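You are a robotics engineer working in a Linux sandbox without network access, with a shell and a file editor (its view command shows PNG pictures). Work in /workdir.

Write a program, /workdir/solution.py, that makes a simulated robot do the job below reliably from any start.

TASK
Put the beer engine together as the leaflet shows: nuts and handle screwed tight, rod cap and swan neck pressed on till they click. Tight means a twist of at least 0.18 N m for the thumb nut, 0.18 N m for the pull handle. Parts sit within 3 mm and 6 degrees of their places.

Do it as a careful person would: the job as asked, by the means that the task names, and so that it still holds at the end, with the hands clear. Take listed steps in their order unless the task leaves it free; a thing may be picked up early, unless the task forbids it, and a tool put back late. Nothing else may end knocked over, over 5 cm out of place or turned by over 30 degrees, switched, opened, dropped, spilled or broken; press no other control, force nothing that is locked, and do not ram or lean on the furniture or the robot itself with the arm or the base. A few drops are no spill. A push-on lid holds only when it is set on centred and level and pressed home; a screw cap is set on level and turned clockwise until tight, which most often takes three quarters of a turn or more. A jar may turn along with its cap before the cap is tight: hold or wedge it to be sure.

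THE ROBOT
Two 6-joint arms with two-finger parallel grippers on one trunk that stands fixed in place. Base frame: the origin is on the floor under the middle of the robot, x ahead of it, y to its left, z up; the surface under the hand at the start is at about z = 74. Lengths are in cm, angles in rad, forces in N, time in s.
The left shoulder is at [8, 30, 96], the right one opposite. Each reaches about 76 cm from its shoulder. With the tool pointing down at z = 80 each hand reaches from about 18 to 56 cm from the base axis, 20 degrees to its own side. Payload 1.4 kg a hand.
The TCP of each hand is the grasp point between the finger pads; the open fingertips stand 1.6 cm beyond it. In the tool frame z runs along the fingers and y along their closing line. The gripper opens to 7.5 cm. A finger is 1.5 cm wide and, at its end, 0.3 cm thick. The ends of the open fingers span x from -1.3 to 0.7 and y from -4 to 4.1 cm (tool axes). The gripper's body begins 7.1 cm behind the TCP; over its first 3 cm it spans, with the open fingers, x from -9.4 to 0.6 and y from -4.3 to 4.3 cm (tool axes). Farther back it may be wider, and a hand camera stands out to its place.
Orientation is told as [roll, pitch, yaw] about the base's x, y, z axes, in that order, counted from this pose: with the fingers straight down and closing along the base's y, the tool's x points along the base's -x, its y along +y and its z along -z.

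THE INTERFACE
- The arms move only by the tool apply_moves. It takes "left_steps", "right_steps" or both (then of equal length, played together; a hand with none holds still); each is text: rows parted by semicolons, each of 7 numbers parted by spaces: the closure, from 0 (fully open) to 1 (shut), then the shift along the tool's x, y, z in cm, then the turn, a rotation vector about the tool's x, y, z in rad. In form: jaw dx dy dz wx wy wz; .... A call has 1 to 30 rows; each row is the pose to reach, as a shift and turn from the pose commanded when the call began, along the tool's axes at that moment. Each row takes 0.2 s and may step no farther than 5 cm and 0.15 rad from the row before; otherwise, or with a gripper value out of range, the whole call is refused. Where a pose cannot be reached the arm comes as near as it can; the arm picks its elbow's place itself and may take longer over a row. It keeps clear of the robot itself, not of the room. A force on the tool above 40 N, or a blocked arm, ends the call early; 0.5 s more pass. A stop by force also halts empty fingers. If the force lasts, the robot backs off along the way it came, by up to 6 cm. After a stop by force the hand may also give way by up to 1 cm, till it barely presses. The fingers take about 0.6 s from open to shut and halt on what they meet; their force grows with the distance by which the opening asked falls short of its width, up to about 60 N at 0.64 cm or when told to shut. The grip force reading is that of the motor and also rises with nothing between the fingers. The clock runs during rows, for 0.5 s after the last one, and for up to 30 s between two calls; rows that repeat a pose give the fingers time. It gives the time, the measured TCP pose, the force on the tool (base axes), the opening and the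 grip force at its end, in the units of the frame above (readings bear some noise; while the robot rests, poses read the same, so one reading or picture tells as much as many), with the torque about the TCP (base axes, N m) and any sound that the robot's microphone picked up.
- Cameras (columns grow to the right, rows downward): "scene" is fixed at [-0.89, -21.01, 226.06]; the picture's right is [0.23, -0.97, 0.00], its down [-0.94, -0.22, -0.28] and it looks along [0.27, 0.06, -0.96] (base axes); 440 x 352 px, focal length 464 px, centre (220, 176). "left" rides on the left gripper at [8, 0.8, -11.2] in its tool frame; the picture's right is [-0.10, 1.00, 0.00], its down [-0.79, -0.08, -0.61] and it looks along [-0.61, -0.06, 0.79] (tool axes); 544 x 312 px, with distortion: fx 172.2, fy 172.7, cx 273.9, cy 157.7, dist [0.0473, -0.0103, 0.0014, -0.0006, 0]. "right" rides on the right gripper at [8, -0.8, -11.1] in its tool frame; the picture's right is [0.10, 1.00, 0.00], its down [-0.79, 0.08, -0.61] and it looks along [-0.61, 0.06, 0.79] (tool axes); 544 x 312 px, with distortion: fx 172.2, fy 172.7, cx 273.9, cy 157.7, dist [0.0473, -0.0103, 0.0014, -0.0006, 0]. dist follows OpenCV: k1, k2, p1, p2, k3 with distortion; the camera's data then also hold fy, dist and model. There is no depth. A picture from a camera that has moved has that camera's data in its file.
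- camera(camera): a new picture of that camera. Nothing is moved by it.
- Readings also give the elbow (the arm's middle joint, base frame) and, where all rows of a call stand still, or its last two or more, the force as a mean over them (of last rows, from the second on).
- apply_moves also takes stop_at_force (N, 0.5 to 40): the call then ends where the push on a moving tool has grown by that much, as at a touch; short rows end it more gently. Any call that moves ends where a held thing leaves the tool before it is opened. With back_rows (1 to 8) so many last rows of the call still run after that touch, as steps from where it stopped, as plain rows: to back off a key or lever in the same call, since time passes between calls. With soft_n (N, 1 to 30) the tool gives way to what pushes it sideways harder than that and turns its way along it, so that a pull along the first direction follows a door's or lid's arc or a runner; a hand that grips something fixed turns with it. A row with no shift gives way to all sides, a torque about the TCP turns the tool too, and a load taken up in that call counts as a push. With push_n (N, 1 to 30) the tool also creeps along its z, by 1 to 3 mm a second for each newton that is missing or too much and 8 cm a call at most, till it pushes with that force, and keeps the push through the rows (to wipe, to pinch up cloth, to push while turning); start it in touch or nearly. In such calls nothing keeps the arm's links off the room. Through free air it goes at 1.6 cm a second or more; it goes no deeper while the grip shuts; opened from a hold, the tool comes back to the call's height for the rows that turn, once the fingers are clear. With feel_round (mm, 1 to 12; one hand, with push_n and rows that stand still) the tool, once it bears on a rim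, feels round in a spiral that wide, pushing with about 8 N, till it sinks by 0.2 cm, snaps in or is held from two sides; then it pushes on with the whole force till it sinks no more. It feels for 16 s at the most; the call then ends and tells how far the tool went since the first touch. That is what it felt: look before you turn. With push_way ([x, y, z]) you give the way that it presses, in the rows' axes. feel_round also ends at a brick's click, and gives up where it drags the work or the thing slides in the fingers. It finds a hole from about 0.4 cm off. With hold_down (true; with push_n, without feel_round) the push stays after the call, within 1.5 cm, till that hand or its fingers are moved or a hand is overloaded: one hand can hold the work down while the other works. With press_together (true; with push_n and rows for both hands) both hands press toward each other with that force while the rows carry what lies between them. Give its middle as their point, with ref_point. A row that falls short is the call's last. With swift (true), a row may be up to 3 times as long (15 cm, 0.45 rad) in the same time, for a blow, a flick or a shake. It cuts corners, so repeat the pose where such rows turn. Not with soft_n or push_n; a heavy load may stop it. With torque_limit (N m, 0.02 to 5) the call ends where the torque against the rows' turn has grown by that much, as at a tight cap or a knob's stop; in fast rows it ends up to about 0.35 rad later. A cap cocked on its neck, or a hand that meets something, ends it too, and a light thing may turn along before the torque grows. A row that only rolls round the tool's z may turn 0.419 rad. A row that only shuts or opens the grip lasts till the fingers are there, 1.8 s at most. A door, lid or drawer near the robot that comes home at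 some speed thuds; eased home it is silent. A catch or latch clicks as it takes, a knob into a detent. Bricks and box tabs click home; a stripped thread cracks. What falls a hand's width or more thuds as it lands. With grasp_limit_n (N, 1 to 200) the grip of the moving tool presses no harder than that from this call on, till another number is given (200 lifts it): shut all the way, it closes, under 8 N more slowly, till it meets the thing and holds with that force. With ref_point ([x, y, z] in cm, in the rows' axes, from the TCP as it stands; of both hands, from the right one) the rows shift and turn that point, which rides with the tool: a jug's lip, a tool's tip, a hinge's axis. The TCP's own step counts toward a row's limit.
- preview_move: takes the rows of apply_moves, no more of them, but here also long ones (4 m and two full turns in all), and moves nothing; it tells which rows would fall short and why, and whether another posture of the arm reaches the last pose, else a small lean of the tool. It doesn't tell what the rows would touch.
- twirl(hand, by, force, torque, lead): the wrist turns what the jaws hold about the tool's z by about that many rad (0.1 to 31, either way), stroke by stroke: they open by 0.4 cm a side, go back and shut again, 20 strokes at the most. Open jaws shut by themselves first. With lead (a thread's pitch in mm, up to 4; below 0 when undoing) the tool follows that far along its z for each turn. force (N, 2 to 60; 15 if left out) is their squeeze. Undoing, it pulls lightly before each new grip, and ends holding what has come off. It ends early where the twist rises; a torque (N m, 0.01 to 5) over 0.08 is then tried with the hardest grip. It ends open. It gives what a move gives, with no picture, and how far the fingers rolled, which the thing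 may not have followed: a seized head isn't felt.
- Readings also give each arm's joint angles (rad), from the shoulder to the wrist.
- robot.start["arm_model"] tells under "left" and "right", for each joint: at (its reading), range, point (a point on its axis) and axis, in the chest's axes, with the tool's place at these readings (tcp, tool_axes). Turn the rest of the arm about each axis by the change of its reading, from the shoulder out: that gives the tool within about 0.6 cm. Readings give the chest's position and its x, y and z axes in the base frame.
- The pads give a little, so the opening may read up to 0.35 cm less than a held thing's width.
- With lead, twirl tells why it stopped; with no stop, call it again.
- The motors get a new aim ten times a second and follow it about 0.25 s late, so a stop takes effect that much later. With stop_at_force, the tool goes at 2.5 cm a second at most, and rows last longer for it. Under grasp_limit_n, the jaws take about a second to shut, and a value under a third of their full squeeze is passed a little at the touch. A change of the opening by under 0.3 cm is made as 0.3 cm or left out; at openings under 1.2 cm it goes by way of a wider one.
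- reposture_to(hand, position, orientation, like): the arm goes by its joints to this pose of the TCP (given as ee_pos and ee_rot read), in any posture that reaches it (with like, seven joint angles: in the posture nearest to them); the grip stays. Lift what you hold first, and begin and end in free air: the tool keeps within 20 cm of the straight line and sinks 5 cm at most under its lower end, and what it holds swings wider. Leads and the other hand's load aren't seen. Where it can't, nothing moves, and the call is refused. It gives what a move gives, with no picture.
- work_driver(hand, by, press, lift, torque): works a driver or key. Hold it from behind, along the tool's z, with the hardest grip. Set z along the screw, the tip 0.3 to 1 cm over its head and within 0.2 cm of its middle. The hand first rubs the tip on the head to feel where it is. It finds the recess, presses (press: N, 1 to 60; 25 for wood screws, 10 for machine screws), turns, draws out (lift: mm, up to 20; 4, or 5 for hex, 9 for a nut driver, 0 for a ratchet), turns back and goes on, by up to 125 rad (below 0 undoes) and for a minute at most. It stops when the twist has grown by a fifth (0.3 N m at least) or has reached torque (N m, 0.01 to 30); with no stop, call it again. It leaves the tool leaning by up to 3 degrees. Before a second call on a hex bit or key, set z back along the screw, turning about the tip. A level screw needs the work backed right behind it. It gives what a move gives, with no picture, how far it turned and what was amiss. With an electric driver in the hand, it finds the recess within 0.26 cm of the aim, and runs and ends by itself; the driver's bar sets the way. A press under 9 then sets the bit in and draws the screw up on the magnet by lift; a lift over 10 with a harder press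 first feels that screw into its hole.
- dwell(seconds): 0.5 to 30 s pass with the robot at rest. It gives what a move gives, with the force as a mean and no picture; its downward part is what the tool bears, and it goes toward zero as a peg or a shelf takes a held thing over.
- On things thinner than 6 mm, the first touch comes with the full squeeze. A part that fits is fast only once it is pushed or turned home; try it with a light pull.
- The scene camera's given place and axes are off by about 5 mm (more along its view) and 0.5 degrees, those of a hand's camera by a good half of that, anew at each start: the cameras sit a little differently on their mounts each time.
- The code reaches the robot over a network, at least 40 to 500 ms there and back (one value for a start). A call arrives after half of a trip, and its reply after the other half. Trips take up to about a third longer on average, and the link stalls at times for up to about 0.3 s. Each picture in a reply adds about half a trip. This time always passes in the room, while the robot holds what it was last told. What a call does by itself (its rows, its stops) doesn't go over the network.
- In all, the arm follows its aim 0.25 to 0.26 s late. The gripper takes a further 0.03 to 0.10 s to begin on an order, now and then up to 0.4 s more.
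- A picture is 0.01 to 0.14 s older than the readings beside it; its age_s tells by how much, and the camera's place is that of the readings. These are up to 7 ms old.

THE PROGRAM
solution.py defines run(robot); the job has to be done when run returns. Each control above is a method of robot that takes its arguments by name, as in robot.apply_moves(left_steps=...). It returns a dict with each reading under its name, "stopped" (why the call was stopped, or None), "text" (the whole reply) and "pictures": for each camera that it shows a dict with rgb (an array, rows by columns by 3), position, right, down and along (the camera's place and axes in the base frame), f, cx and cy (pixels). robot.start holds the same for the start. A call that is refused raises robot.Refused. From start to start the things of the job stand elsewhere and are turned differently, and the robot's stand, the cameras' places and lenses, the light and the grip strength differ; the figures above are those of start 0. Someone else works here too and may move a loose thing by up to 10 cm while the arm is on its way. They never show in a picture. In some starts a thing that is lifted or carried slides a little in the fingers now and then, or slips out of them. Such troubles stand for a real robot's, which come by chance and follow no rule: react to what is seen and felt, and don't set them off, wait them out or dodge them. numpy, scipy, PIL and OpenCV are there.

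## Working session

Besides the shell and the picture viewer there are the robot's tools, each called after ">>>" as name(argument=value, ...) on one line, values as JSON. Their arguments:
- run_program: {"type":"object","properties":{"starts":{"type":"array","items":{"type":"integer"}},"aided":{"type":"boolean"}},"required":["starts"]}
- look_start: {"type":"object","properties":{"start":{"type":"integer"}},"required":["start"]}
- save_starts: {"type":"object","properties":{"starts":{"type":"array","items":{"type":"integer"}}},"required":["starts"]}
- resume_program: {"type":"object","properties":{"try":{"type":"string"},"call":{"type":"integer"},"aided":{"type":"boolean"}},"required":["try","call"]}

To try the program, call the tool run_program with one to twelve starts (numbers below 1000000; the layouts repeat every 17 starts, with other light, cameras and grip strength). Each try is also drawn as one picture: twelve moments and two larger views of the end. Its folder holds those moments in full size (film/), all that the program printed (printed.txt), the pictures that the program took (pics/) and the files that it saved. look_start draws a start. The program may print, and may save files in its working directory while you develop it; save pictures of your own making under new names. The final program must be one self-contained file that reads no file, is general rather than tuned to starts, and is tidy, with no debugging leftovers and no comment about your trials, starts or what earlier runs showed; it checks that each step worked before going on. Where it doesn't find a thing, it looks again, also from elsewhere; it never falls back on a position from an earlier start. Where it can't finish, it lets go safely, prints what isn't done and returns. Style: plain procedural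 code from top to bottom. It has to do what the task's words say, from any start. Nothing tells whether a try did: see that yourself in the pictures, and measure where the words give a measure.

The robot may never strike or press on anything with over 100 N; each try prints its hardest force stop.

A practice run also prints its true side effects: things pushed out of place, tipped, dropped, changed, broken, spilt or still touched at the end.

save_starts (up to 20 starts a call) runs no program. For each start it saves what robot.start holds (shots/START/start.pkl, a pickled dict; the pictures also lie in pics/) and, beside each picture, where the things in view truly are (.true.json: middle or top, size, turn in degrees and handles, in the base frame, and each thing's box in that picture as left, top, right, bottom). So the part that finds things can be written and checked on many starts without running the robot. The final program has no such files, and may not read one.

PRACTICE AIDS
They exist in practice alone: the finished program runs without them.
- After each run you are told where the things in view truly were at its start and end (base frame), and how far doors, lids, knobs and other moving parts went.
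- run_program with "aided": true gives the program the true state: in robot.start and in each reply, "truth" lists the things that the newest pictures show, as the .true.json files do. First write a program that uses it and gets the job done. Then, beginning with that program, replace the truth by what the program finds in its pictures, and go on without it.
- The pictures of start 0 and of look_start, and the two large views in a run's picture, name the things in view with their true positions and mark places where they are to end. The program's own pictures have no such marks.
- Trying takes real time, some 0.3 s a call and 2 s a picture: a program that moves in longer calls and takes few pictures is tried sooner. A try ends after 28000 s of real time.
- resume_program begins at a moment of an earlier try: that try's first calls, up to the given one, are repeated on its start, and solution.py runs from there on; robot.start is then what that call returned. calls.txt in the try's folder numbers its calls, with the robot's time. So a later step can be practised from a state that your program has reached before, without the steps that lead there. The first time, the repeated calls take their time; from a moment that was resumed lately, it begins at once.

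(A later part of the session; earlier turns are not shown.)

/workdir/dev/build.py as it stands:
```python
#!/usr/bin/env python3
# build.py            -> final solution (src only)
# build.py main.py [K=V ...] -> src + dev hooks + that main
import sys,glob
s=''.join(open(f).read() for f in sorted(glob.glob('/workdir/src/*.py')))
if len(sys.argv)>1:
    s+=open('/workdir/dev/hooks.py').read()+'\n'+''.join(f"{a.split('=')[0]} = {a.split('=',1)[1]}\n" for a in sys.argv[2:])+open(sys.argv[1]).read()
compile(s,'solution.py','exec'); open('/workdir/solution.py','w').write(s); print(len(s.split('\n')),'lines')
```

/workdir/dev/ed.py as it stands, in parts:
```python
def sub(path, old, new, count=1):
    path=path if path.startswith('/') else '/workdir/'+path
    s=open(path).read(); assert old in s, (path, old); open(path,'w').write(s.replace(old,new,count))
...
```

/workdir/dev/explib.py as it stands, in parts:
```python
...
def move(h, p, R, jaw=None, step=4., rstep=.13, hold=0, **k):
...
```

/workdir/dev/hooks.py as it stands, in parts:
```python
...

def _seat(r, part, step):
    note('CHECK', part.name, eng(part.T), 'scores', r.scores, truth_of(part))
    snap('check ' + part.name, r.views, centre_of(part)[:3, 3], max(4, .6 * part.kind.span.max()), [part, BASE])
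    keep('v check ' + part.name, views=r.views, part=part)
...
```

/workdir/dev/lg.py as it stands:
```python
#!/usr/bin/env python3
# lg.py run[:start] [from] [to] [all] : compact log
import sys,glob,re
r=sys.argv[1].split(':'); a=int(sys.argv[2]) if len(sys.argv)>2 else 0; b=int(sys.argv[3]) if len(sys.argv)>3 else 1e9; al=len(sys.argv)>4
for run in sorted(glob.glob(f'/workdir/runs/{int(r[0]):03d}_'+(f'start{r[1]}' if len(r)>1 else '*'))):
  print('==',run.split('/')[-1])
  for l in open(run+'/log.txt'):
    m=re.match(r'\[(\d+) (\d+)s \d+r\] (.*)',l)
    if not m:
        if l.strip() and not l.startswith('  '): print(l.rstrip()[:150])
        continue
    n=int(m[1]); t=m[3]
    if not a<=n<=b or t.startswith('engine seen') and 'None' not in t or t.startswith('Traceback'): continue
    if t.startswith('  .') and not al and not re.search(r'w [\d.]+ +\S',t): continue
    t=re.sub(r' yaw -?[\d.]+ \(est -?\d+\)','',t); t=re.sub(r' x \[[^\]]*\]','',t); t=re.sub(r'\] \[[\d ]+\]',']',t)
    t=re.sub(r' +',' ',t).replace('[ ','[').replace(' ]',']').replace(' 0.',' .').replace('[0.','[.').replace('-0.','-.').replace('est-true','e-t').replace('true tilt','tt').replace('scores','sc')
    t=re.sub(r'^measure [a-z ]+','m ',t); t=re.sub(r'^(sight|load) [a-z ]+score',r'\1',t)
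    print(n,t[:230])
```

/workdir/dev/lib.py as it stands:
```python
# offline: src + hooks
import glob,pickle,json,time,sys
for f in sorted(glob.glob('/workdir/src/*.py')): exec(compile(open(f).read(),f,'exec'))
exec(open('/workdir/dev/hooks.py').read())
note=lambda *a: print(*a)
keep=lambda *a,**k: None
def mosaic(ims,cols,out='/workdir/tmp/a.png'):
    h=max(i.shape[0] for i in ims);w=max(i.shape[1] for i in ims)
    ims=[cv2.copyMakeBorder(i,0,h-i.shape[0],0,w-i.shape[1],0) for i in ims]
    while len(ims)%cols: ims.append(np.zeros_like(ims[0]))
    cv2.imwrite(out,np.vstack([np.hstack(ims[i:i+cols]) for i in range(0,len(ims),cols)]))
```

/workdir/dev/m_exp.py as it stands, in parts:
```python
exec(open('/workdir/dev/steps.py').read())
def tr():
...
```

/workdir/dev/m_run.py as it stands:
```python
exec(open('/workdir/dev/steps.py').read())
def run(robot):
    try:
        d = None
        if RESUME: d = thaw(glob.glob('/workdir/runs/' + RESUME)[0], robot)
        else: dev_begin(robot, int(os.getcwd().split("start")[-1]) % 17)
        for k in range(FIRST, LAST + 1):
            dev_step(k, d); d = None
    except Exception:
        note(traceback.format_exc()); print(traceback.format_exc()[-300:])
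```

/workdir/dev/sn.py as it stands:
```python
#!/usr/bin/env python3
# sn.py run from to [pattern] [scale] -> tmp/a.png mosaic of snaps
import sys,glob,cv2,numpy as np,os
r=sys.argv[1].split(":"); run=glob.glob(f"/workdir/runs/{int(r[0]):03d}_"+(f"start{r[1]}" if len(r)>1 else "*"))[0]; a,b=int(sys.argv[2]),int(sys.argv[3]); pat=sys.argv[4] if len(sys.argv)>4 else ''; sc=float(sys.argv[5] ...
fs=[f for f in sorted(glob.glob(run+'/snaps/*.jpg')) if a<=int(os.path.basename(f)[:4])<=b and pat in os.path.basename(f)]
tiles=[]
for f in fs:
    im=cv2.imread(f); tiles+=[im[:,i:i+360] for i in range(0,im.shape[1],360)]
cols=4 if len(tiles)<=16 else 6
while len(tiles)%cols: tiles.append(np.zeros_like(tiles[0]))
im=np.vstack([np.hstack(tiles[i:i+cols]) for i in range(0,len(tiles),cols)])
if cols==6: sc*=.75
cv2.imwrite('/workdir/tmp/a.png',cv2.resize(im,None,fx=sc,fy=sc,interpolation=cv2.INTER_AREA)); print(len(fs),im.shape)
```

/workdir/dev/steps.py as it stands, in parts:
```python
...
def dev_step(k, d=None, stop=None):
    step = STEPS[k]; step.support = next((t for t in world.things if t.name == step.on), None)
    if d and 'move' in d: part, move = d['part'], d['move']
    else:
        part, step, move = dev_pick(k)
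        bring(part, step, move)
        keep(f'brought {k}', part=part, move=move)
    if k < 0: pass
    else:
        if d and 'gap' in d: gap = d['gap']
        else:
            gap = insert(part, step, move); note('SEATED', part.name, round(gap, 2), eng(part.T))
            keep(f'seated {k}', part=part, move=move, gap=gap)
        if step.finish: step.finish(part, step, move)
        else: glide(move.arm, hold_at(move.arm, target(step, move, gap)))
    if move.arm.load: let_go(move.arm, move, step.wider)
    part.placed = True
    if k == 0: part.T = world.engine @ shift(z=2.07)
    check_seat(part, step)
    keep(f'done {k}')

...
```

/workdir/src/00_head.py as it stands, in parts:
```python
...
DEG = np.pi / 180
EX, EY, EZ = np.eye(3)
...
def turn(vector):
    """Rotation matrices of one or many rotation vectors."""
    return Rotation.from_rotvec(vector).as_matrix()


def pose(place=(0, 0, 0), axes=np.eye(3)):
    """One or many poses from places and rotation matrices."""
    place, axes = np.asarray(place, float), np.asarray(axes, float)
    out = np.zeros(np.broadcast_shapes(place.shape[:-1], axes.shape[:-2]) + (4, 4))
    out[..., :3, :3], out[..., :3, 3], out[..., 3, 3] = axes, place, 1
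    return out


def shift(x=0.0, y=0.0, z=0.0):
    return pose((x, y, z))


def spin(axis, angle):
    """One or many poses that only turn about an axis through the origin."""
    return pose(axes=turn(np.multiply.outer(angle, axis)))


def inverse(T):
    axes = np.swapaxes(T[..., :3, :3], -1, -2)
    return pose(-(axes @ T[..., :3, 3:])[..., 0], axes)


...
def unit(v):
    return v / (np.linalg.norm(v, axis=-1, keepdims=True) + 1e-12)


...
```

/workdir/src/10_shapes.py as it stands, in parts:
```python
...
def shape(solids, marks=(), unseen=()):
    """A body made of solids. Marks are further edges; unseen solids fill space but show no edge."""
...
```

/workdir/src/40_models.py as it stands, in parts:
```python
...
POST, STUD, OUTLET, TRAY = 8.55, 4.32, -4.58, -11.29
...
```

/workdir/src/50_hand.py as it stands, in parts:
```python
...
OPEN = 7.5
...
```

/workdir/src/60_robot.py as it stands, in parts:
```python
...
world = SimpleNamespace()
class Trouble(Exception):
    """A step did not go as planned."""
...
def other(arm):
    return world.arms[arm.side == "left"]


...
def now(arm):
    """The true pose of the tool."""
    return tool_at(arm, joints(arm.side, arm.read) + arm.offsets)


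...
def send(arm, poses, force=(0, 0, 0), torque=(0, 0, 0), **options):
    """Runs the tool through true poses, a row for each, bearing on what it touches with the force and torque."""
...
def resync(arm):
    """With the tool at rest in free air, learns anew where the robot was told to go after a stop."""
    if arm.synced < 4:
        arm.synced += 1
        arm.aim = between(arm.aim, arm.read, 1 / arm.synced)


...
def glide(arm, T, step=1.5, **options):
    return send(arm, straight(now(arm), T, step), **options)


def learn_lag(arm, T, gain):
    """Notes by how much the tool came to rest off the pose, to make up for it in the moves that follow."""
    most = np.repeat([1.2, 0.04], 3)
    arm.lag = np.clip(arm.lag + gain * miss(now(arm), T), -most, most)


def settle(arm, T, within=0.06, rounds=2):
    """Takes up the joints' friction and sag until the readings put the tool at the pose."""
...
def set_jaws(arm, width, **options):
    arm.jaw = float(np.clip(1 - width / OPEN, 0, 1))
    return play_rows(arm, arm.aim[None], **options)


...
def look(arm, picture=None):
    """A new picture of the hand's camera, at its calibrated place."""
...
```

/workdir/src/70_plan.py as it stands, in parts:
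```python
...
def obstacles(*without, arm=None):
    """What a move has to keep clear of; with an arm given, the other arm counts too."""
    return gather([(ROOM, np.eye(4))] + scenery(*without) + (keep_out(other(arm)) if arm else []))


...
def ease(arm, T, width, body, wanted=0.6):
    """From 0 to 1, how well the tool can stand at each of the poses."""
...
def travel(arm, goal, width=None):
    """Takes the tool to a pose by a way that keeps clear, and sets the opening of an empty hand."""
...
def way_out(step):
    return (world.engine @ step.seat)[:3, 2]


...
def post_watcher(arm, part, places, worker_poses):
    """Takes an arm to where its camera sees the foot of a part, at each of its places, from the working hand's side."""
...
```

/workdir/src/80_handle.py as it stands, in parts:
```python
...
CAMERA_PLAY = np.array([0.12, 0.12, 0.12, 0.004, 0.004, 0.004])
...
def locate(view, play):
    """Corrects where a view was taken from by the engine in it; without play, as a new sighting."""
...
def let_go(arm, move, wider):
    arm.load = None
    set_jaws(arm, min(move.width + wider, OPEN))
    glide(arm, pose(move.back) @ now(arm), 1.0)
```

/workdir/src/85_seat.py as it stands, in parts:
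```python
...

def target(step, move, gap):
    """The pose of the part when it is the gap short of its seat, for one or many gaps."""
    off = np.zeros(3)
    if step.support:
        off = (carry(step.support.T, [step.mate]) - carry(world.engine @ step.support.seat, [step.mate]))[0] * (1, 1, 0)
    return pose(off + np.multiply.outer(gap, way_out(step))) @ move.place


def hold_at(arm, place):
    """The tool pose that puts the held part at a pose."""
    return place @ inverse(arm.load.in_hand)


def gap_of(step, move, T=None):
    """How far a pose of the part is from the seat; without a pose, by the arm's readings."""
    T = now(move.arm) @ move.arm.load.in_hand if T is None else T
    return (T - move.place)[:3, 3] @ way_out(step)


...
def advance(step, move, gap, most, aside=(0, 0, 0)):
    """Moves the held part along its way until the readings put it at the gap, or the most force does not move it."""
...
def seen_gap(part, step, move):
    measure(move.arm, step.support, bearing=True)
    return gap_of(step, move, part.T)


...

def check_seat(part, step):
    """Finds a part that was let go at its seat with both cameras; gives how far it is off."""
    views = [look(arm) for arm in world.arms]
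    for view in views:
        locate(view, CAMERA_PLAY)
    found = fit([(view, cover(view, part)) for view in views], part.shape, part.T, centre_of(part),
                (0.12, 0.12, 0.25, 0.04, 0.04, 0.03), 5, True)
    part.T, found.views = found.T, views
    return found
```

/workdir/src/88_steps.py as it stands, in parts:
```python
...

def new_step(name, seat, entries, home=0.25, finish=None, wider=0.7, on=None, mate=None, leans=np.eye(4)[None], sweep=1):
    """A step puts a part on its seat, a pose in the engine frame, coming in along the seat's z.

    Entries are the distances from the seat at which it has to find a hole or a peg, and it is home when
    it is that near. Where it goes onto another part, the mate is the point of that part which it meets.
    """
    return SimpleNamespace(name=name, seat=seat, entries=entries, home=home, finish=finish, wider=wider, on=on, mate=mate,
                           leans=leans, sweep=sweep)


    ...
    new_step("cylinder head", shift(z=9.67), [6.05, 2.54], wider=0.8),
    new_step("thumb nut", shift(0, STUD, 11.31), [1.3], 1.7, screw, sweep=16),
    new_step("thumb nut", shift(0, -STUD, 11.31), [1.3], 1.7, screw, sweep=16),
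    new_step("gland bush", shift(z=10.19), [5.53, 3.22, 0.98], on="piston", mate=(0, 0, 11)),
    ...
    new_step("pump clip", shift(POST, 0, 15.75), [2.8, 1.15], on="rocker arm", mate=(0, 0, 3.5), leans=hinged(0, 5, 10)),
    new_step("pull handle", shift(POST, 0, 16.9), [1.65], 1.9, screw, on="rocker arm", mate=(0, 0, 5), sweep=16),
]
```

```bash
cd /workdir
cat > src/86_finish.py <<'E'


# ---------------------------------------------------------------- making parts fast

PITCH, STROKE_LOSS, TIGHT = 0.1, 6 * DEG, 0.3


def release(part, step, move):
    """Eases the push on a seated part and lets go of it."""
    glide(move.arm, hold_at(move.arm, target(step, move, gap_of(step, move, part.T))))
    let_go(move.arm, move, step.wider)


def hook(part, step, move):
    """Draws the ring's low side against the boss, so that the high side drops past the boss's rim."""
    toward_low = unit(move.place[:3, 2] * (1, 1, 0))
    glide(move.arm, hold_at(move.arm, pose(-0.3 * toward_low) @ move.place), 0.1)
    let_go(move.arm, move, step.wider)


def press(part, step, move):
    """Presses the held part on, ever harder, until it clicks."""
    arm, way = move.arm, -way_out(step)
    goal = hold_at(arm, target(step, move, gap_of(step, move, part.T) - 0.2))
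    for force in range(8, 36, 3):
        if "click" in send(arm, [goal] * 2, force * way)["text"]:
            seen_gap(part, step, move)
            return release(part, step, move)
    raise Trouble(f"the {part.name} does not click")


def turned(T, axis, angle):
    """A pose after one or many clockwise turns about the z of the axis's frame."""
    return axis @ spin(EZ, -angle) @ inverse(axis) @ T


def hand_at(move, angle):
    """The tool round a threaded part, after one or many clockwise turns."""
    return turned(move.place @ shift(z=0.15) @ move.G, move.place, angle)


def turning_arc(part, move):
    """The turns between which the open hand keeps clear."""
    turns = np.arange(-10, 76, 2.5) * DEG
    free = ease(move.arm, hand_at(move, turns), move.width + 0.7, obstacles(part))
    blocked = free < min(0.45, 0.8 * free[4])
    turns = turns[~blocked & (np.cumsum(blocked) == np.cumsum(blocked)[4])]
    return turns[0], max(turns[-1], turns[0] + 12 * DEG)


def start_thread(part, step, move):
    """Sets the held part on its thread and opens the hand round it."""
    arm = move.arm
    advance(step, move, gap_of(step, move) - 0.5, 8)
    glide(arm, hold_at(arm, target(step, move, seen_gap(part, step, move))))
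    move.place, move.held, arm.load, part.placed = target(step, move, 0), arm.width, None, True
    set_jaws(arm, move.width + 0.6)


def wind(part, move, way):
    """Turns a part by about this way down its thread, in light strokes; ends open."""
    sense, angle = np.sign(way), abs(way) / PITCH * 2 * np.pi
    start, end = turning_arc(part, move)[::int(sense)]
    count = int(angle / (abs(end - start) - STROKE_LOSS)) + 1
    forth = np.linspace(start, start + sense * (angle / count + STROKE_LOSS), int(abs(end - start) / 0.14) + 2)
    stroke = np.r_[forth[-2::-1], start - 0.01 * sense, forth[1:], forth[-1] + 0.01 * sense]
    wide, shut = 1 - (move.width + 0.6) / OPEN, 1 - (move.held - 0.17) / OPEN
    jaws, each = np.r_[[wide] * (len(forth) - 1), [shut] * len(forth), wide], max(30 // len(stroke), 1)
    glide(move.arm, hand_at(move, forth[-1]))
    for done in range(0, count, each):
        repeats = min(each, count - done)
        reply = send(move.arm, hand_at(move, np.tile(stroke, repeats)), jaws=np.tile(jaws, repeats), grasp_limit_n=200)
        if reply["stopped"]:
            raise Trouble(f"a stroke on the {part.name} was stopped")
        learn_lag(move.arm, hand_at(move, stroke[-1]), 0.3)
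    part.T = shift(z=-way) @ part.T


def run_down(part, move, until):
    """Turns a part down its thread until only that gap is left."""
    gap = (check_seat(part).T - move.place)[2, 3]
    for _ in range(int(gap / 0.15) + 3):
        way = min(gap - until, 0.2)
        if way > 0.025:
            wind(part, move, way)
            gap = (gap - way + (check_seat(part).T - move.place)[2, 3]) / 2
    if gap > until + 0.15:
        raise Trouble(f"the {part.name} does not run down its thread")


def tighten(part, move, torque):
    """Turns a part with the hardest grip until it stands up to the torque right at the start of a stroke."""
    arm, (start, end) = move.arm, turning_arc(part, move)
    for _ in range(int(9 / (end - start)) + 3):
        glide(arm, hand_at(move, start))
        settle(arm, hand_at(move, start), 0.1, 1)
        set_jaws(arm, 0, grasp_limit_n=200)
        if arm.width < move.held - 0.5:
            raise Trouble(f"the hand missed the {part.name}")
        tight = send(arm, hand_at(move, start + np.arange(1, 6) * 1.2 * DEG), torque_limit=torque)["stopped"]
        if not tight:
            send(arm, hand_at(move, np.arange(start + 7 * DEG, end, 2 * DEG)[:30]), torque_limit=0.8 * torque)
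        set_jaws(arm, move.width + 0.6)
        if tight:
            return
    raise Trouble(f"the {part.name} does not get tight")


def leave(move):
    """Takes the open hand off a threaded part."""
    glide(move.arm, hand_at(move, 0))
    glide(move.arm, pose(move.back) @ hand_at(move, 0), 1.0)
    resync(move.arm)


def reach_for(part, move):
    """Brings the open hand back round a threaded part, and the other hand to where it sees it."""
    arm, tool = move.arm, hand_at(move, 0)
    arm.stand = arm.base
    travel(arm, pose(move.back) @ tool, min(move.width + 0.8, OPEN))
    post_watcher(other(arm), part, part.T[None], [*hand_at(move, np.linspace(*turning_arc(part, move), 4)), now(arm)])
    for share, play in ((0.4, None), (0, CAMERA_PLAY)):
        view = look(arm)
        locate(view, play)
        arm.stand = view.tool @ inverse(now(arm)) @ arm.stand
        glide(arm, pose(share * move.back) @ tool, 0.7)
        learn_lag(arm, pose(share * move.back) @ tool, 0.7)


def screw_loosely(part, step, move):
    """Runs the first nut down to just above the head, which it would lever up if it bore on it alone."""
    start_thread(part, step, move)
    run_down(part, move, 0.12)
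    far_side_up = check_seat(step.under).T[2, 1:2] @ [1]
    if far_side_up < -1.5 * DEG:
        wind(part, move, 0.8 * far_side_up - 0.05)
    leave(move)


def screw_pair(part, step, move):
    """Makes the second nut snug, then tightens the first and the second in turn."""
    start_thread(part, step, move)
    run_down(part, move, 0)
    tighten(part, move, 0.4 * TIGHT)
    leave(move)
    for nut in (next(thing for thing in world.things if thing.name == part.name and thing is not part), part):
        reach_for(nut, nut.move)
        run_down(nut, nut.move, 0)
        tighten(nut, nut.move, TIGHT)
        leave(nut.move)


def screw_tight(part, step, move):
    start_thread(part, step, move)
    run_down(part, move, 0)
    tighten(part, move, TIGHT)
    leave(move)
E
cat > tmp/e.py <<'E'
exec(open('/workdir/dev/ed.py').read())
sub('src/86_finish.py','''    far_side_up = check_seat(step.under).T[2, 1:2] @ [1]
    if far_side_up < -1.5 * DEG:
        wind(part, move, 0.8 * far_side_up - 0.05)''','''    dip = -check_seat(named("cylinder head")).T[2, 1]
    if dip > 1.5 * DEG:
        wind(part, move, -0.8 * dip - 0.05)''')
sub('src/85_seat.py','def check_seat(part, step):','def check_seat(part):')
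sub('src/85_seat.py','def target(','''def named(name):
    return next((thing for thing in world.things if thing.name == name), None)


def target(''')
sub('src/88_steps.py','shift(0, STUD, 11.31), [1.3], 1.7, screw,','shift(0, STUD, 11.31), [1.3], 1.7, screw_loosely,')
sub('src/88_steps.py','shift(0, -STUD, 11.31), [1.3], 1.7, screw,','shift(0, -STUD, 11.31), [1.3], 1.7, screw_pair,')
sub('src/88_steps.py','1.9, screw,','1.9, screw_tight,')
sub('src/88_steps.py','finish=None','finish=release')
sub('dev/hooks.py','def _seat(r, part, step):','def _seat(r, part):')
sub('dev/steps.py','''        if step.finish: step.finish(part, step, move)
        else: glide(move.arm, hold_at(move.arm, target(step, move, gap)))
    if move.arm.load: let_go(move.arm, move, step.wider)
''','''        part.move = move
        step.finish(part, step, move)
''')
sub('dev/steps.py','check_seat(part, step)','check_seat(part)')
E
python3 tmp/e.py; ls runs/032_start9/ck | grep done; cat dev/dim_models.py; cat dev/dims.py; cat dev/feas.py
```

```text
0505_done_6.pkl
MODELS={
'inlet poppet':(lambda r0,z0,r1,z1,r2,z2: shape(disc(r0,0,z0,WHITE)+disc(r1,z0,z1,WHITE)+disc(r2,z1,z2,WHITE)),(.56,1.2,1.4,1.52,.64,2.68),(.1,.1,.03,.1,.1,.04)),
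'sealing ring':(lambda r,b,h: shape(disc(r,0,h,RED,bore=b)),(2.9,2.37,.5),(.03,.1,.05)),
}
MODELS.update({
'pump cylinder':(lambda r,b,h: shape(disc(r,0,h,GLASS,bore=b)),(2.72,2.33,7.5),(.03,.1,.03)),
'piston':(lambda r,z0,z2,r1,z3,r2,z4: shape(disc(r,0,z0,WHITE)+disc(r,z0,z0+.38,BLACK)+disc(r,z0+.38,z2,WHITE)+disc(r1,z2,z3,STEEL)+disc(r2,z3,z4,STEEL)),(2.25,1.72,2.45,.49,9.7,.35,12.0),(.03,.1,.1,.05,.2,.05,.03)),
'cylinder head':(lambda a,b,h,c,w,o,r,bo,t,hr,s,sr: shape(box(-a,a,-b,b,0,h,BLACK)+box(-c,-a,-w,w,0,h,BLACK)+disc(r,0,t,BRASS,shift(-o),bore=bo),[circle(hr,shift(z=h))]+[circle(sr,shift(0,k*s,h)) for k in (-1,1)]),(2.79,5.49,1.38,3.7,1.1,4.58,1.18,.62,2.55,.75,4.32,.35),(.05,.03,.1,.1,.1,.1,.1,.1,.05,.1,.03,.1)),
'thumb nut':(lambda r0,z0,r1,z1,b: shape(disc(r0,0,z0,BRASS)+disc(r1,z0,z1,BRASS,bore=b)),(.8,.43,1.3,1.58,.28),(.15,.15,.03,.03,.1)),
'gland bush':(lambda r0,z0,r1,z1,b: shape(disc(r0,0,z0,BLUE,bore=b)+disc(r1,z0,z1,BLUE,bore=b)),(.7,.98,1.2,2.19,.52),(.1,.15,.03,.03,.1)),
'rocker arm':(lambda a,b,h,L,w,t,s,z1,r,z2,hr,hz,er: shape(box(-a,a,-b,b,0,h,STEEL)+box(-L,-a,-w,w,0,t,STEEL)+box(-s,s,-s,s,h,z1,STEEL)+disc(r,z1,z2,STEEL),[circle(hr,shift(0,k*b,hz)@SIDEWAYS) for k in (-1,1)]+[circle(er,shift(-POST,0,t))]),(2.15,1.2,2.35,9.75,.97,.82,.72,3.5,.3,5.15,.48,1.35,.43),(.1,.03,.15,.1,.1,.1,.1,.15,.1,.04,.1,.15,.1)),
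'rod cap':(lambda r,z0,r1,z1: shape(disc(r,0,z0,RED)+disc(r,z0,z1,RED,top=r1,rims=(0,0))),(.94,1.42,.36,1.8),(.03,.2,.2,.03)),
'pivot pin':(lambda r,z0,r1,z1: shape(disc(r,0,z0,STEEL)+disc(r1,z0,z1,BRASS)),(.39,4.35,.86,6.17),(.1,.2,.05,.04)),
'drip catcher':(lambda a,b,h: shape(box(-a,a,-b,b,0,h,STEEL)),(5,2.8,1.97),(.03,.03,.04)),
'swan neck':(lambda r0,z0,r1,z1,r,R,zb,zs,r2,ze: shape(disc(r1,z0,z1,STEEL)+pipe([(0,0,z1)]+[(R*np.cos(a)-R,0,zb+R*np.sin(a)) for a in np.linspace(0,np.pi,11)]+[(-2*R,0,zs)],r,STEEL)+disc(r2,ze,zs,WHITE,shift(-2*R))+disc(r0,0,z0,STEEL)),(.55,1.8,.88,3.62,.49,3.22,12.85,9.6,.76,8.2),(.1,.2,.05,.2,.05,.1,.1,.2,.1,.2)),
})
MODELS['cylinder head']=(lambda a,b,g,h,c,w,o,r,bo,o0,t,hr,s,sr,R: shape(box(-a,a,-b,b,g,h,BLACK)+box(-c,-a,-w,w,g,h,BLACK)+disc(r,o0,t,BRASS,shift(-o),bore=bo)+disc(R,0,g,BLACK,rims=(1,0)),[circle(hr,shift(z=h))]+[circle(sr,shift(0,k*s,h)) for k in (-1,1)]),(2.79,5.49,.45,1.42,3.7,1.1,4.58,1.18,.62,.45,2.58,.75,4.32,.4,2.25),(.05,.03,.1,.1,.1,.1,.1,.1,.1,.15,.03,.1,.03,.1,.05))
# dims.py name [runs glob] : refit a part's dimensions from saved views
exec(open('/workdir/dev/lib.py').read())
exec(open('/workdir/dev/dim_models.py').read())
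name=sys.argv[1]; make,p0,sd=MODELS[name]; p0=np.array(p0,float); sd=np.broadcast_to(sd,p0.shape)
fs=sorted(f for g in sys.argv[2:] for f in glob.glob(f'/workdir/runs/{g}*/ck/*_v_*{name.replace(" ","_")}.pkl'))
sight_=[f for f in fs if 'measure' not in f]; meas=[f for f in fs if 'measure' in f]
fs=sight_[::len(sight_)//24+1]+meas[::len(meas)//16+1]
data=[]
for f in fs:
    d=thaw(f); part=d['part']
    data.append(dict(T=part.T@shift(z=float(os.environ.get('DZ',0))),x=np.zeros(6),views=[(v,cover(v,part)) for v in d['views']],f=f))
p=p0.copy(); n=len(p); sp=np.array([.1,.1,.1,.03,.03,.03])
for it,reach in enumerate((2.5,2,1.6,1.4,1.4,1.4)):
    body=make(*p); var=[make(*(p+1e-4*e)) for e in np.eye(n)]
    H=np.diag(1/sd**2); g=(p0-p)/sd**2; back=[]; sc=[]
    for D in data:
        T=D['T']@twist(D['x']); rows=[]
        for v,cov in D['views']:
            idx,pts,pix,nor=seen_edges(v,body,T,cov)
            if len(idx)<5: continue
            eye=carry(inverse(T),[v.T[:3,3]])[0]; base=outline(body,eye)[0]
            J=np.zeros((len(idx),n))
            for k,b in enumerate(var):
                o=outline(b,eye)[0]
                if len(o)==len(base): J[:,k]=np.sum((project(v,carry(T,o[idx]))-pix)*nor,1)/1e-4
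            A=np.einsum('ni,nij->nj',nor,pixel_slopes(v,pts,pix,T)); off,cl=find_edges(v,pix,nor,reach)
            w=.6*cl/(1+(off/(.5*reach))**2)**2; sc.append(np.sum(cl*np.exp(-(off/.9)**2))/(len(cl)+8))
            rows.append(np.column_stack([A,J,off,w]))
        if not rows: back.append(None); continue
        r=np.vstack(rows); A,J,off,w=r[:,:6],r[:,6:-2],r[:,-2],r[:,-1]
        Haa=A.T@(A*w[:,None])+np.diag(1/sp**2); Haj=A.T@(J*w[:,None]); ga=A.T@(w*off)-D['x']/sp**2
        S=np.linalg.solve(Haa,np.column_stack([Haj,ga])); H+=J.T@(J*w[:,None])-Haj.T@S[:,:-1]; g+=J.T@(w*off)-Haj.T@S[:,-1]; back.append(S)
    dp=np.linalg.solve(H,g); p+=dp
    for D,S in zip(data,back):
        if S is not None: D['x']+=S[:,-1]-S[:,:-1]@dp
    if it in (0,5): print('score',np.mean(sc).round(3))
import inspect
print(len(data),' '.join(f'{k}={a:.2f}({b:.2f}±{c:.2f})' for k,a,b,c in zip(inspect.signature(make).parameters,p,p0,np.sqrt(np.diag(np.linalg.inv(H))))))
body=make(*p); ims=[]
for D in data[::len(data)//8+1]:
    T=D['T']@twist(D['x'])
    for v,cov in D['views']: ims.append(crop(v,carry(T,[KINDS[name].middle])[0],max(1.8,.62*KINDS[name].span.max()),[(body,T,cov)],300))
mosaic(ims[:12],4)
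# feas.py layouts(comma|all) steps(comma|all)
exec(open('/workdir/dev/lib.py').read())
note=lambda *a: None
def setup(L):
    s=pickle.load(open(f'/workdir/shots/{L}/start.pkl','rb'))
    world.arms=[new_arm(side,s) for side in ('left','right')]
    world.engine=pose((*BOSS[L],74))@spin(EZ,-90*DEG)
    tr={}
    for c in ('scene','left','right'):
        d=json.load(open(f'/workdir/shots/{L}/pics/000_{c}.true.json')); d=d['things'] if isinstance(d,dict) else d
        for t in d: tr[t['name'],tuple(t['centre'])]=t
    world.things=things_of(list(tr.values()))
def brief(m):
    T=inverse(world.engine)@m.place@m.G
    return f"{m.arm.side[0]}{m.score:.2f}t{np.degrees(np.arccos(np.clip(-T[2,2],-1,1))):.0f}"+(f"a{np.degrees(np.arctan2(-T[0,2],T[1,2])):.0f}w{m.width}" if VERB else '')
if __name__=='__main__':
  Ls=range(17) if sys.argv[1]=='all' else map(int,sys.argv[1].split(',')); Ks=range(15) if sys.argv[2]=='all' else list(map(int,sys.argv[2].split(','))); VERB=len(Ks)<6
  for L in Ls:
    setup(L); out=[]; t0=time.time()
    for k,step in enumerate(STEPS):
        part=[t for t in world.things if t.name==step.name and not t.placed][0]
        if k in Ks:
            txt=[]
            try:
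                for n in range(4):
                    m=plan_move(part,step); txt.append(brief(m))
                    if m.final: break
                    part.T=m.place; part.sunk=0
            except Trouble: txt.append('NONE')
            out.append(f'{k}:'+'>'.join(txt))
        part.placed=True; part.T=world.engine@(step.seat if k else shift(z=2.07))
    print(L,' '.join(out),f'{time.time()-t0:.0f}s',flush=True)
```

```bash
cd /workdir && python3 dev/build.py dev/m_run.py RESUME="'032_start9/ck/0505_done_6.pkl'" FIRST=7 LAST=14
```

```text
1910 lines
```

>>> resume_program(try="032_start9", call=505, aided=true)

```text
start 9: the program ran to its end; ended at 1274 s after 185 calls; force stops 0; side effects: be button is still touched; picture: runs/033_start9/film.png
truly, at the start (base frame, cm): inlet poppet middle [41.8, 34.7, 75.3], turned 56.0 degrees; sealing ring middle [54.5, -23.8, 77.0], turned -109.0 degrees; pump cylinder middle [45.7, 47.1, 77.7], turned -100.0 degrees; piston middle [35.9, 24.6, 80.0], turned -174.0 degrees; cylinder head middle [34.4, -21.4, 75.3], turned 64.0 degrees; gland bush middle [52.2, 8.4, 75.1], turned -81.0 degrees; rocker arm middle [32.6, -36.9, 76.6], turned 105.0 degrees; pivot pin middle [50.8, -31.0, 76.8], turned -109.0 degrees; drip catcher middle [44.6, 11.4, 75.0], turned 104.0 degrees; pump clip middle [61.0, -53.8, 78.2], turned -145.0 degrees; thumb nut middle [75.2, -20.8, 74.8], turned -41.0 degrees; thumb nut middle [47.8, -10.6, 74.8], turned -122.0 degrees; rod cap middle [39.2, 1.9, 74.9], turned -37.0 degrees; swan neck middle [63.2, 30.1, 82.6], turned -85.0 degrees; pull handle middle [51.9, -37.7, 85.5], turned -109.0 degrees; parts block middle [59.0, 32.8, 75.0], turned -85.0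 degrees
truly, at the end (base frame, cm): sealing ring middle [62.0, -2.6, 76.4], turned 168.0 degrees; pump cylinder middle [62.0, -2.6, 80.4], turned -109.0 degrees; piston middle [62.0, -2.5, 83.8], turned 96.0 degrees; cylinder head middle [62.0, -1.1, 85.0], turned -90.0 degrees; gland bush middle [62.1, -2.5, 85.5], turned -95.0 degrees; rocker arm middle [62.1, -7.2, 90.2], turned -90.0 degrees; pivot pin middle [50.8, -31.0, 76.8], turned -109.0 degrees; drip catcher middle [44.6, 11.4, 75.0], turned 104.0 degrees; pump clip middle [61.0, -53.8, 78.2], turned -145.0 degrees; thumb nut middle [66.3, -2.5, 86.2], turned 21.0 degrees; thumb nut middle [57.7, -2.5, 86.2], turned 174.0 degrees; rod cap middle [62.0, -2.5, 89.6], turned -60.0 degrees; swan neck middle [63.2, 30.1, 82.6], turned -85.0 degrees; pull handle middle [51.9, -37.7, 85.5], turned -109.0 degrees; leaflet middle [81.7, 16.6, 87.3], turned -95.0 degrees; parts block middle [59.0, 32.8, 75.0], turned -85.0 degrees
back (most recent call last):
  File "solution.py", line 1907, in run
    dev_step(k, d); d = None
    ~~~~~~~~^^^^^^
  File "<string>", line 54, in dev_step
  File "solution.py", line 1558, in press
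    raise Trouble(f"the {part.name} does not click")
<run_path>.Trouble: the rod cap does not click
```

```bash
cd /workdir && python3 dev/lg.py 33 | cut -c1-230
```

```text
== 033_start9
505 PLAN gland bush right score .59 final True width 2.4 tilt 45 az 25 G [-.88 . 2.74]
507 sight .53 [75] stand [-.24 -.38 -.12] e-t [.1 .16 .] tt 0 z [74.0, 76.2]
509 sight .48 [79] stand [-.23 -.42 -.09] e-t [.1 .18 .] tt 0 z [74.0, 76.2]
511 sight .29 [73] stand [-.22 -.42 -.1] e-t [.09 .18 .] tt 0 z [74.0, 76.2]
515 load .39 [60] e-t [.15 .3 .13] tt 0 z [76.2, 78.4]
519 INHAND gland bush [.09 .03 -.12] [-.4 -.2 .3]
519 m [-.37 -.17 17.22] z[.4 .1] yaw115.2 sc [.52 .5 .25 .41 .1 .33] e-t [.42 .34 .01] tt 0 z [91.2, 93.5] | sup [-.02 .23 3.93] z[.1 -.8] yaw89.4
522 m [-.16 .02 15.91] z[-.1 .6] yaw115.3 sc [.56 .48 .37 .41 .1 .35] e-t [.52 .34 -.1] tt 0 z [90.0, 92.2] | sup [.02 .22 3.92] z[.1 -.8] yaw89.4
525 m [-.04 .06 16.06] z[.1 .2] yaw115.2 sc [.54 .45 .38 .41 .12 .34] e-t [.45 .32 -.05] tt 0 z [90.1, 92.3] | sup [.02 .21 3.92] z[.1 -.7] yaw89.4
529 m [.21 .05 15.08] z[-.6 .7] yaw115.0 sc [.52 .44 .31 .41 .15 .33] e-t [.45 .28 -.02] tt 0 z [89.1, 91.3] | sup [.04 .17 3.92] z[.1 -.7] yaw89.4
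535 m [.15 .27 13.8] z[-.1 -.2] yaw115.0 sc [.49 .45 .4 .41 .14 .33] e-t [.45 .33 -.11] tt 1 z [87.8, 90.1] | sup [.08 .14 3.88] z[.1 -.6] yaw89.4
538 m [.25 .05 13.55] z[-.1 -.4] yaw115.0 sc [.48 .42 .45 .41 .15 .33] e-t [.43 .33 -.06] tt 1 z [87.6, 89.8] | sup [.09 .1 3.88] z[.1 -.6] yaw89.4
541 m [.23 -.05 13.91] z[-.3 .1] yaw115.0 sc [.5 .43 .45 .41 .14 .33] e-t [.34 .25 -.09] tt 1 z [88.0, 90.2] | sup [.1 .06 3.87] z[.1 -.5] yaw89.4
545 m [.11 .04 12.83] z[.4 -.8] yaw115.1 sc [.47 .42 .53 .42 .16 .34] e-t [.42 .36 -.08] tt 1 z [86.8, 89.1] | sup [.12 .05 3.87] z[. -.5] yaw89.4
551 m [.1 .06 11.52] z[.3 -.4] yaw114.7 sc [.49 .4 .55 .41 .25 .36] e-t [.44 .28 -.09] tt 0 z [85.6, 87.8] | sup [.12 .02 3.85] z[. -.5] yaw89.4
554 m [.11 -.03 11.58] z[.4 -.3] yaw114.7 sc [.5 .42 .55 .41 .24 .34] e-t [.45 .26 -.03] tt 0 z [85.6, 87.8] | sup [.11 .02 3.85] z[. -.4] yaw89.4
562 m [-.03 .23 10.94] z[-. -.7] yaw114.9 sc [.54 .37 .41 .41 .15 .36] e-t [.4 .31 -.06] tt 1 z [85.0, 87.3] | sup [.07 .03 3.88] z[.1 -.4] yaw89.4
565 m [.07 .04 11.39] z[-.5 -.1] yaw115.0 sc [.51 .38 .52 .41 .27 .36] e-t [.42 .32 -.12] tt 1 z [85.4, 87.7] | sup [.07 .01 3.87] z[.1 -.4] yaw89.4
572 m [-.02 .19 10.85] z[.2 -.5] yaw114.8 sc [.49 .39 .47 .4 .14 .38] e-t [.46 .29 -.16] tt 1 z [84.9, 87.2] | sup [.07 -.01 3.88] z[.1 -.3] yaw89.4
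580 m [-.05 .31 10.62] z[.8 -2.] yaw114.7 sc [.51 .45 .42 .4 .2 .32] e-t [.46 .31 -.09] tt 1 z [84.6, 86.9] | sup [.06 .03 3.91] z[.1 -.3] yaw89.4
589 m [-.05 .34 10.35] z[.8 -1.1] yaw114.6 sc [.5 .48 .38 .4 .24 .33] e-t [.51 .31 -.05] tt 0 z [84.4, 86.6] | sup [.07 .04 3.91] z[.1 -.3] yaw89.4
589 SEATED gland bush .16 [-.05 .34 10.35] z[.8 -1.1] yaw114.6
594 CHECK gland bush [-.05 .33 10.36] z[.7 -1.3] yaw114.6 sc [.25 .47] e-t [.49 .32 -.05] tt 0 z [84.4, 86.6]
594 PLAN rocker arm right score .56 final False width 2.4 tilt 10 az 60 G [.3 -. 2.92]
596 sight .42 [282] stand [-.11 .14 -.07] e-t [.05 -.06 .] tt 0 z [74.0, 79.1]
598 sight .36 [232] stand [-.07 .11 -.08] e-t [.03 -.05 .] tt 0 z [74.0, 79.1]
600 sight .27 [230] stand [-.06 .11 -.07] e-t [.03 -.05 .] tt 0 z [74.0, 79.1]
604 load .39 [228] e-t [-.01 -.03 .13] tt 0 z [76.2, 81.4]
609 PLAN rocker arm right score 1.05 final True width 4.3 tilt 40 az -0 G [-. -.6 2.81]
611 sight .43 [285] stand [-.14 -.01 -.31] e-t [-.14 .7 -.02] tt 0 z [74.0, 79.1]
613 sight .35 [284] stand [-.1 .03 -.26] e-t [-.16 .69 -.02] tt 0 z [74.0, 79.1]
615 sight .34 [266] stand [-.06 .06 -.22] e-t [-.17 .68 -.02] tt 0 z [74.0, 79.1]
619 load .44 [244] e-t [-.21 .81 .09] tt 1 z [76.1, 81.4]
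623 INHAND rocker arm [-.11 .01 .1] [-.7 -2.8 -.3]
623 m [8.41 -.32 16.91] z[-.7 -.1] yaw0.8 sc [.51 .41 .46 .42] e-t [.14 .2 .14] tt 4 z [90.5, 96.1] 
626 m [8.53 -.07 16.17] z[-.9 -.4] yaw0.4 sc [.54 .38 .45 .43] e-t [.11 .28 .19] tt 4 z [89.8, 95.3] 
629 m [8.67 -.01 15.1] z[-.2 .6] yaw-.1 sc [.52 .35 .4 .44] e-t [.14 .22 .15] tt 5 z [88.8, 94.2] 
639 m [8.57 .1 13.79] z[-. -.7] yaw0.6 sc [.5 .35 .44 .43] e-t [.25 .21 .06] tt 3 z [87.6, 92.9] 
648 m [8.65 -.48 12.88] z[.2 1.7] yaw0.2 sc [.14 .34 .42 .04] e-t [-.2 .11 -.83] tt 3 z [87.6, 92.9] 
648 SEATED rocker arm -.52 [8.65 -.48 12.88] z[.2 1.7] yaw0.2
653 CHECK rocker arm [8.53 -.25 13.8] z[-.2 -1.5] yaw-1.1 sc [.3 .29] e-t [-.03 .25 .17] tt 0 z [87.6, 92.8]
653 PLAN rod cap right score .77 final True width 1.88 tilt 50 az 60 G [-.95 . 2.06]
655 sight .62 [47] stand [-.08 -.53 -.18] e-t [.03 .23 .] tt 0 z [74.0, 75.8]
657 sight .43 [44] stand [-.08 -.6 -.11] e-t [.03 .26 .] tt 0 z [74.0, 75.8]
659 sight .39 [39] stand [-.07 -.59 -.12] e-t [.03 .25 .] tt 0 z [74.0, 75.8]
663 load .34 [29] e-t [.07 .21 -.] tt 0 z [76.3, 78.1]
668 engine seen right None
668 INHAND rod cap [-.01 .01 -.15] [-.1 .6 .]
668 m [-.06 .1 17.29] z[-.7 .7] yaw150.2 sc [.37 .27 .14 .46 .32 .26] e-t [.31 .25 .04] tt 0 z [91.2, 93.0] | sup [.05 .03 3.88] z[.1 -.2] yaw89.4
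671 m [-.19 .18 15.98] z[-.5 .2] yaw150.1 sc [.6 .23 .24 .46 .31 .29] e-t [.39 .27 .03] tt 0 z [89.9, 91.7] | sup [.04 .05 3.85] z[.2 -.2] yaw89.4
674 m [.2 .01 15.84] z[-.3 -.1] yaw150.0 sc [.55 .25 .31 .45 .3 .28] e-t [.31 .18 -.01] tt 1 z [89.8, 91.6] | sup [.02 .05 3.84] z[.2 -.1] yaw89.4
677 m [.26 -.05 15.93] z[-.6 .2] yaw150.0 sc [.55 .24 .3 .45 .35 .3] e-t [.36 .22 -.02] tt 1 z [89.9, 91.7] | sup [-. .03 3.84] z[.2 -.] yaw89.4
680 m [.07 .04 15.05] z[-.2 .1] yaw149.8 sc [.49 .2 .25 .48 .2 .3] e-t [.35 .21 -.] tt 1 z [89.0, 90.8] | sup [-.01 .03 3.84] z[.3 .] yaw89.4
680 SEATED rod cap .75 [.07 .04 15.05] z[-.2 .1] yaw149.8
685  . r 2 at [.97 -.68 15.73] F [2 2 16] w 1.76 heard: snap
<run_path>.Trouble: the rod cap does not click
```

View /workdir/runs/033_start9/film.png

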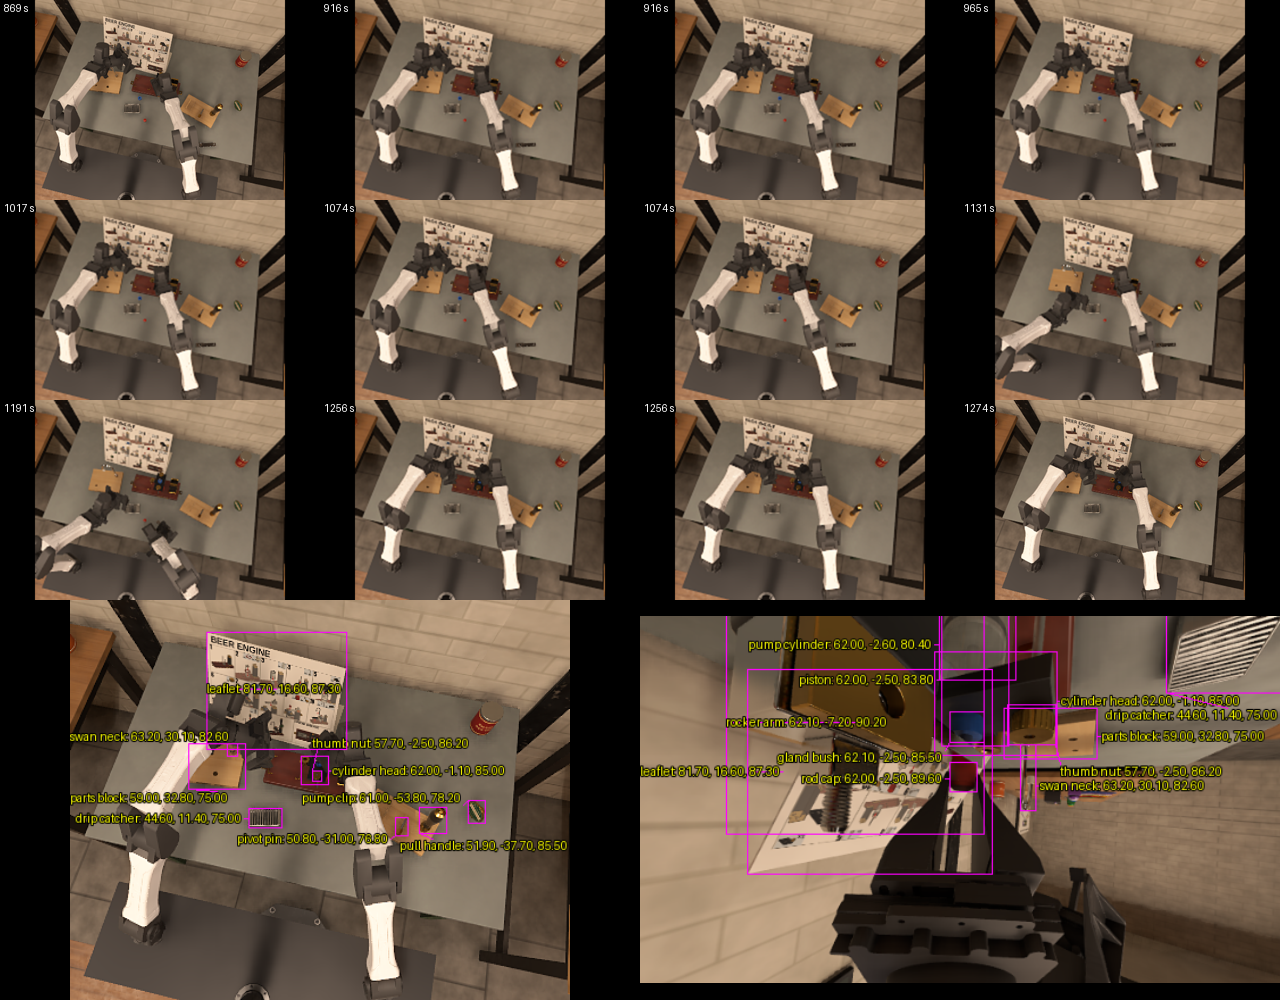

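```bash
cd /workdir && python3 dev/lg.py 33 629 700 all | grep '\. r' | cut -c1-130 | sed -n '1,18p;38,60p'; OMP_NUM_THREADS=1 python3 dev/dims.py 'rocker arm' 033
```

```text
630  . r 5 at [8.52 -.79 17.27] F [3 2 4] w 4.35 
631  . r 5 at [8.61 -.79 16.89] F [0 1 6] w 4.35 
632  . r 3 at [8.55 -.81 16.54] F [-2 1 8] w 4.35 
633  . r 1 at [8.5 -.85 16.41] F [-10 -5 5] w 4.35 
634  . r 1 at [8.58 -.83 16.39] F [-7 -2 7] w 4.35 
635  . r 1 at [8.58 -.86 16.34] F [0 0 12] w 4.35 
636  . r 1 at [8.59 -.87 16.3] F [-1 0 14] w 4.35 
637  . r 1 at [8.56 -.94 16.24] F [0 1 14] w 4.35 
640  . r 4 at [8.61 -.78 16.42] F [-5 0 9] w 4.35 
641  . r 1 at [8.55 -.87 16.23] F [-11 -4 11] w 4.35 
642  . r 1 at [8.56 -.9 16.15] F [-11 -3 14] w 4.35 
643  . r 1 at [8.53 -.93 16.17] F [-4 0 17] w 4.35 
644  . r 1 at [8.56 -.98 16.02] F [-8 -2 19] w 4.35 
645  . r 1 at [8.59 -1.01 15.97] F [-5 0 21] w 4.35 
646  . r 1 at [8.69 -1.22 15.66] F [-7 -2 21] w 4.36 
649  . r 2 at [8.53 -.86 16.35] F [-11 -3 6] w 4.36 
650  . r 1 at [8.46 -.71 16.23] F [-6 -1 3] w 4.96 
651  . r 4 at [8.25 -2.61 18.92] F [5 3 0] w 4.96 
689  . r 2 at [1.27 -.89 14.78] F [4 3 25] w 1.76 
690  . r 2 at [1.29 -.97 14.63] F [-3 1 24] w 1.76 
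score 0.356
score 0.402
14 a=2.15(2.15±0.01) b=1.21(1.20±0.01) h=2.36(2.35±0.01) L=9.76(9.75±0.02) w=0.99(0.97±0.01) t=0.89(0.82±0.01) s=0.74(0.72±0.01) z1=3.48(3.50±0.02) r=0.24(0.30±0.01) z2=5.11(5.15±0.02) hr=0.45(0.48±0.02) hz=1.33(1.35±0.03) er=0.36(0.43±0.03)
```

```bash
cd /workdir && cp tmp/a.png tmp/b.png && python3 dev/sn.py 33 619 653 && python3 -c "
import cv2,numpy as np
a=cv2.imread('/workdir/tmp/a.png');b=cv2.imread('/workdir/tmp/b.png');b=cv2.resize(b,(a.shape[1],b.shape[0]*a.shape[1]//b.shape[1]))
cv2.imwrite('/workdir/tmp/a.png',np.vstack([a[:1080],b[:720]]))"
```

```text
7 (1440, 1440, 3)
```

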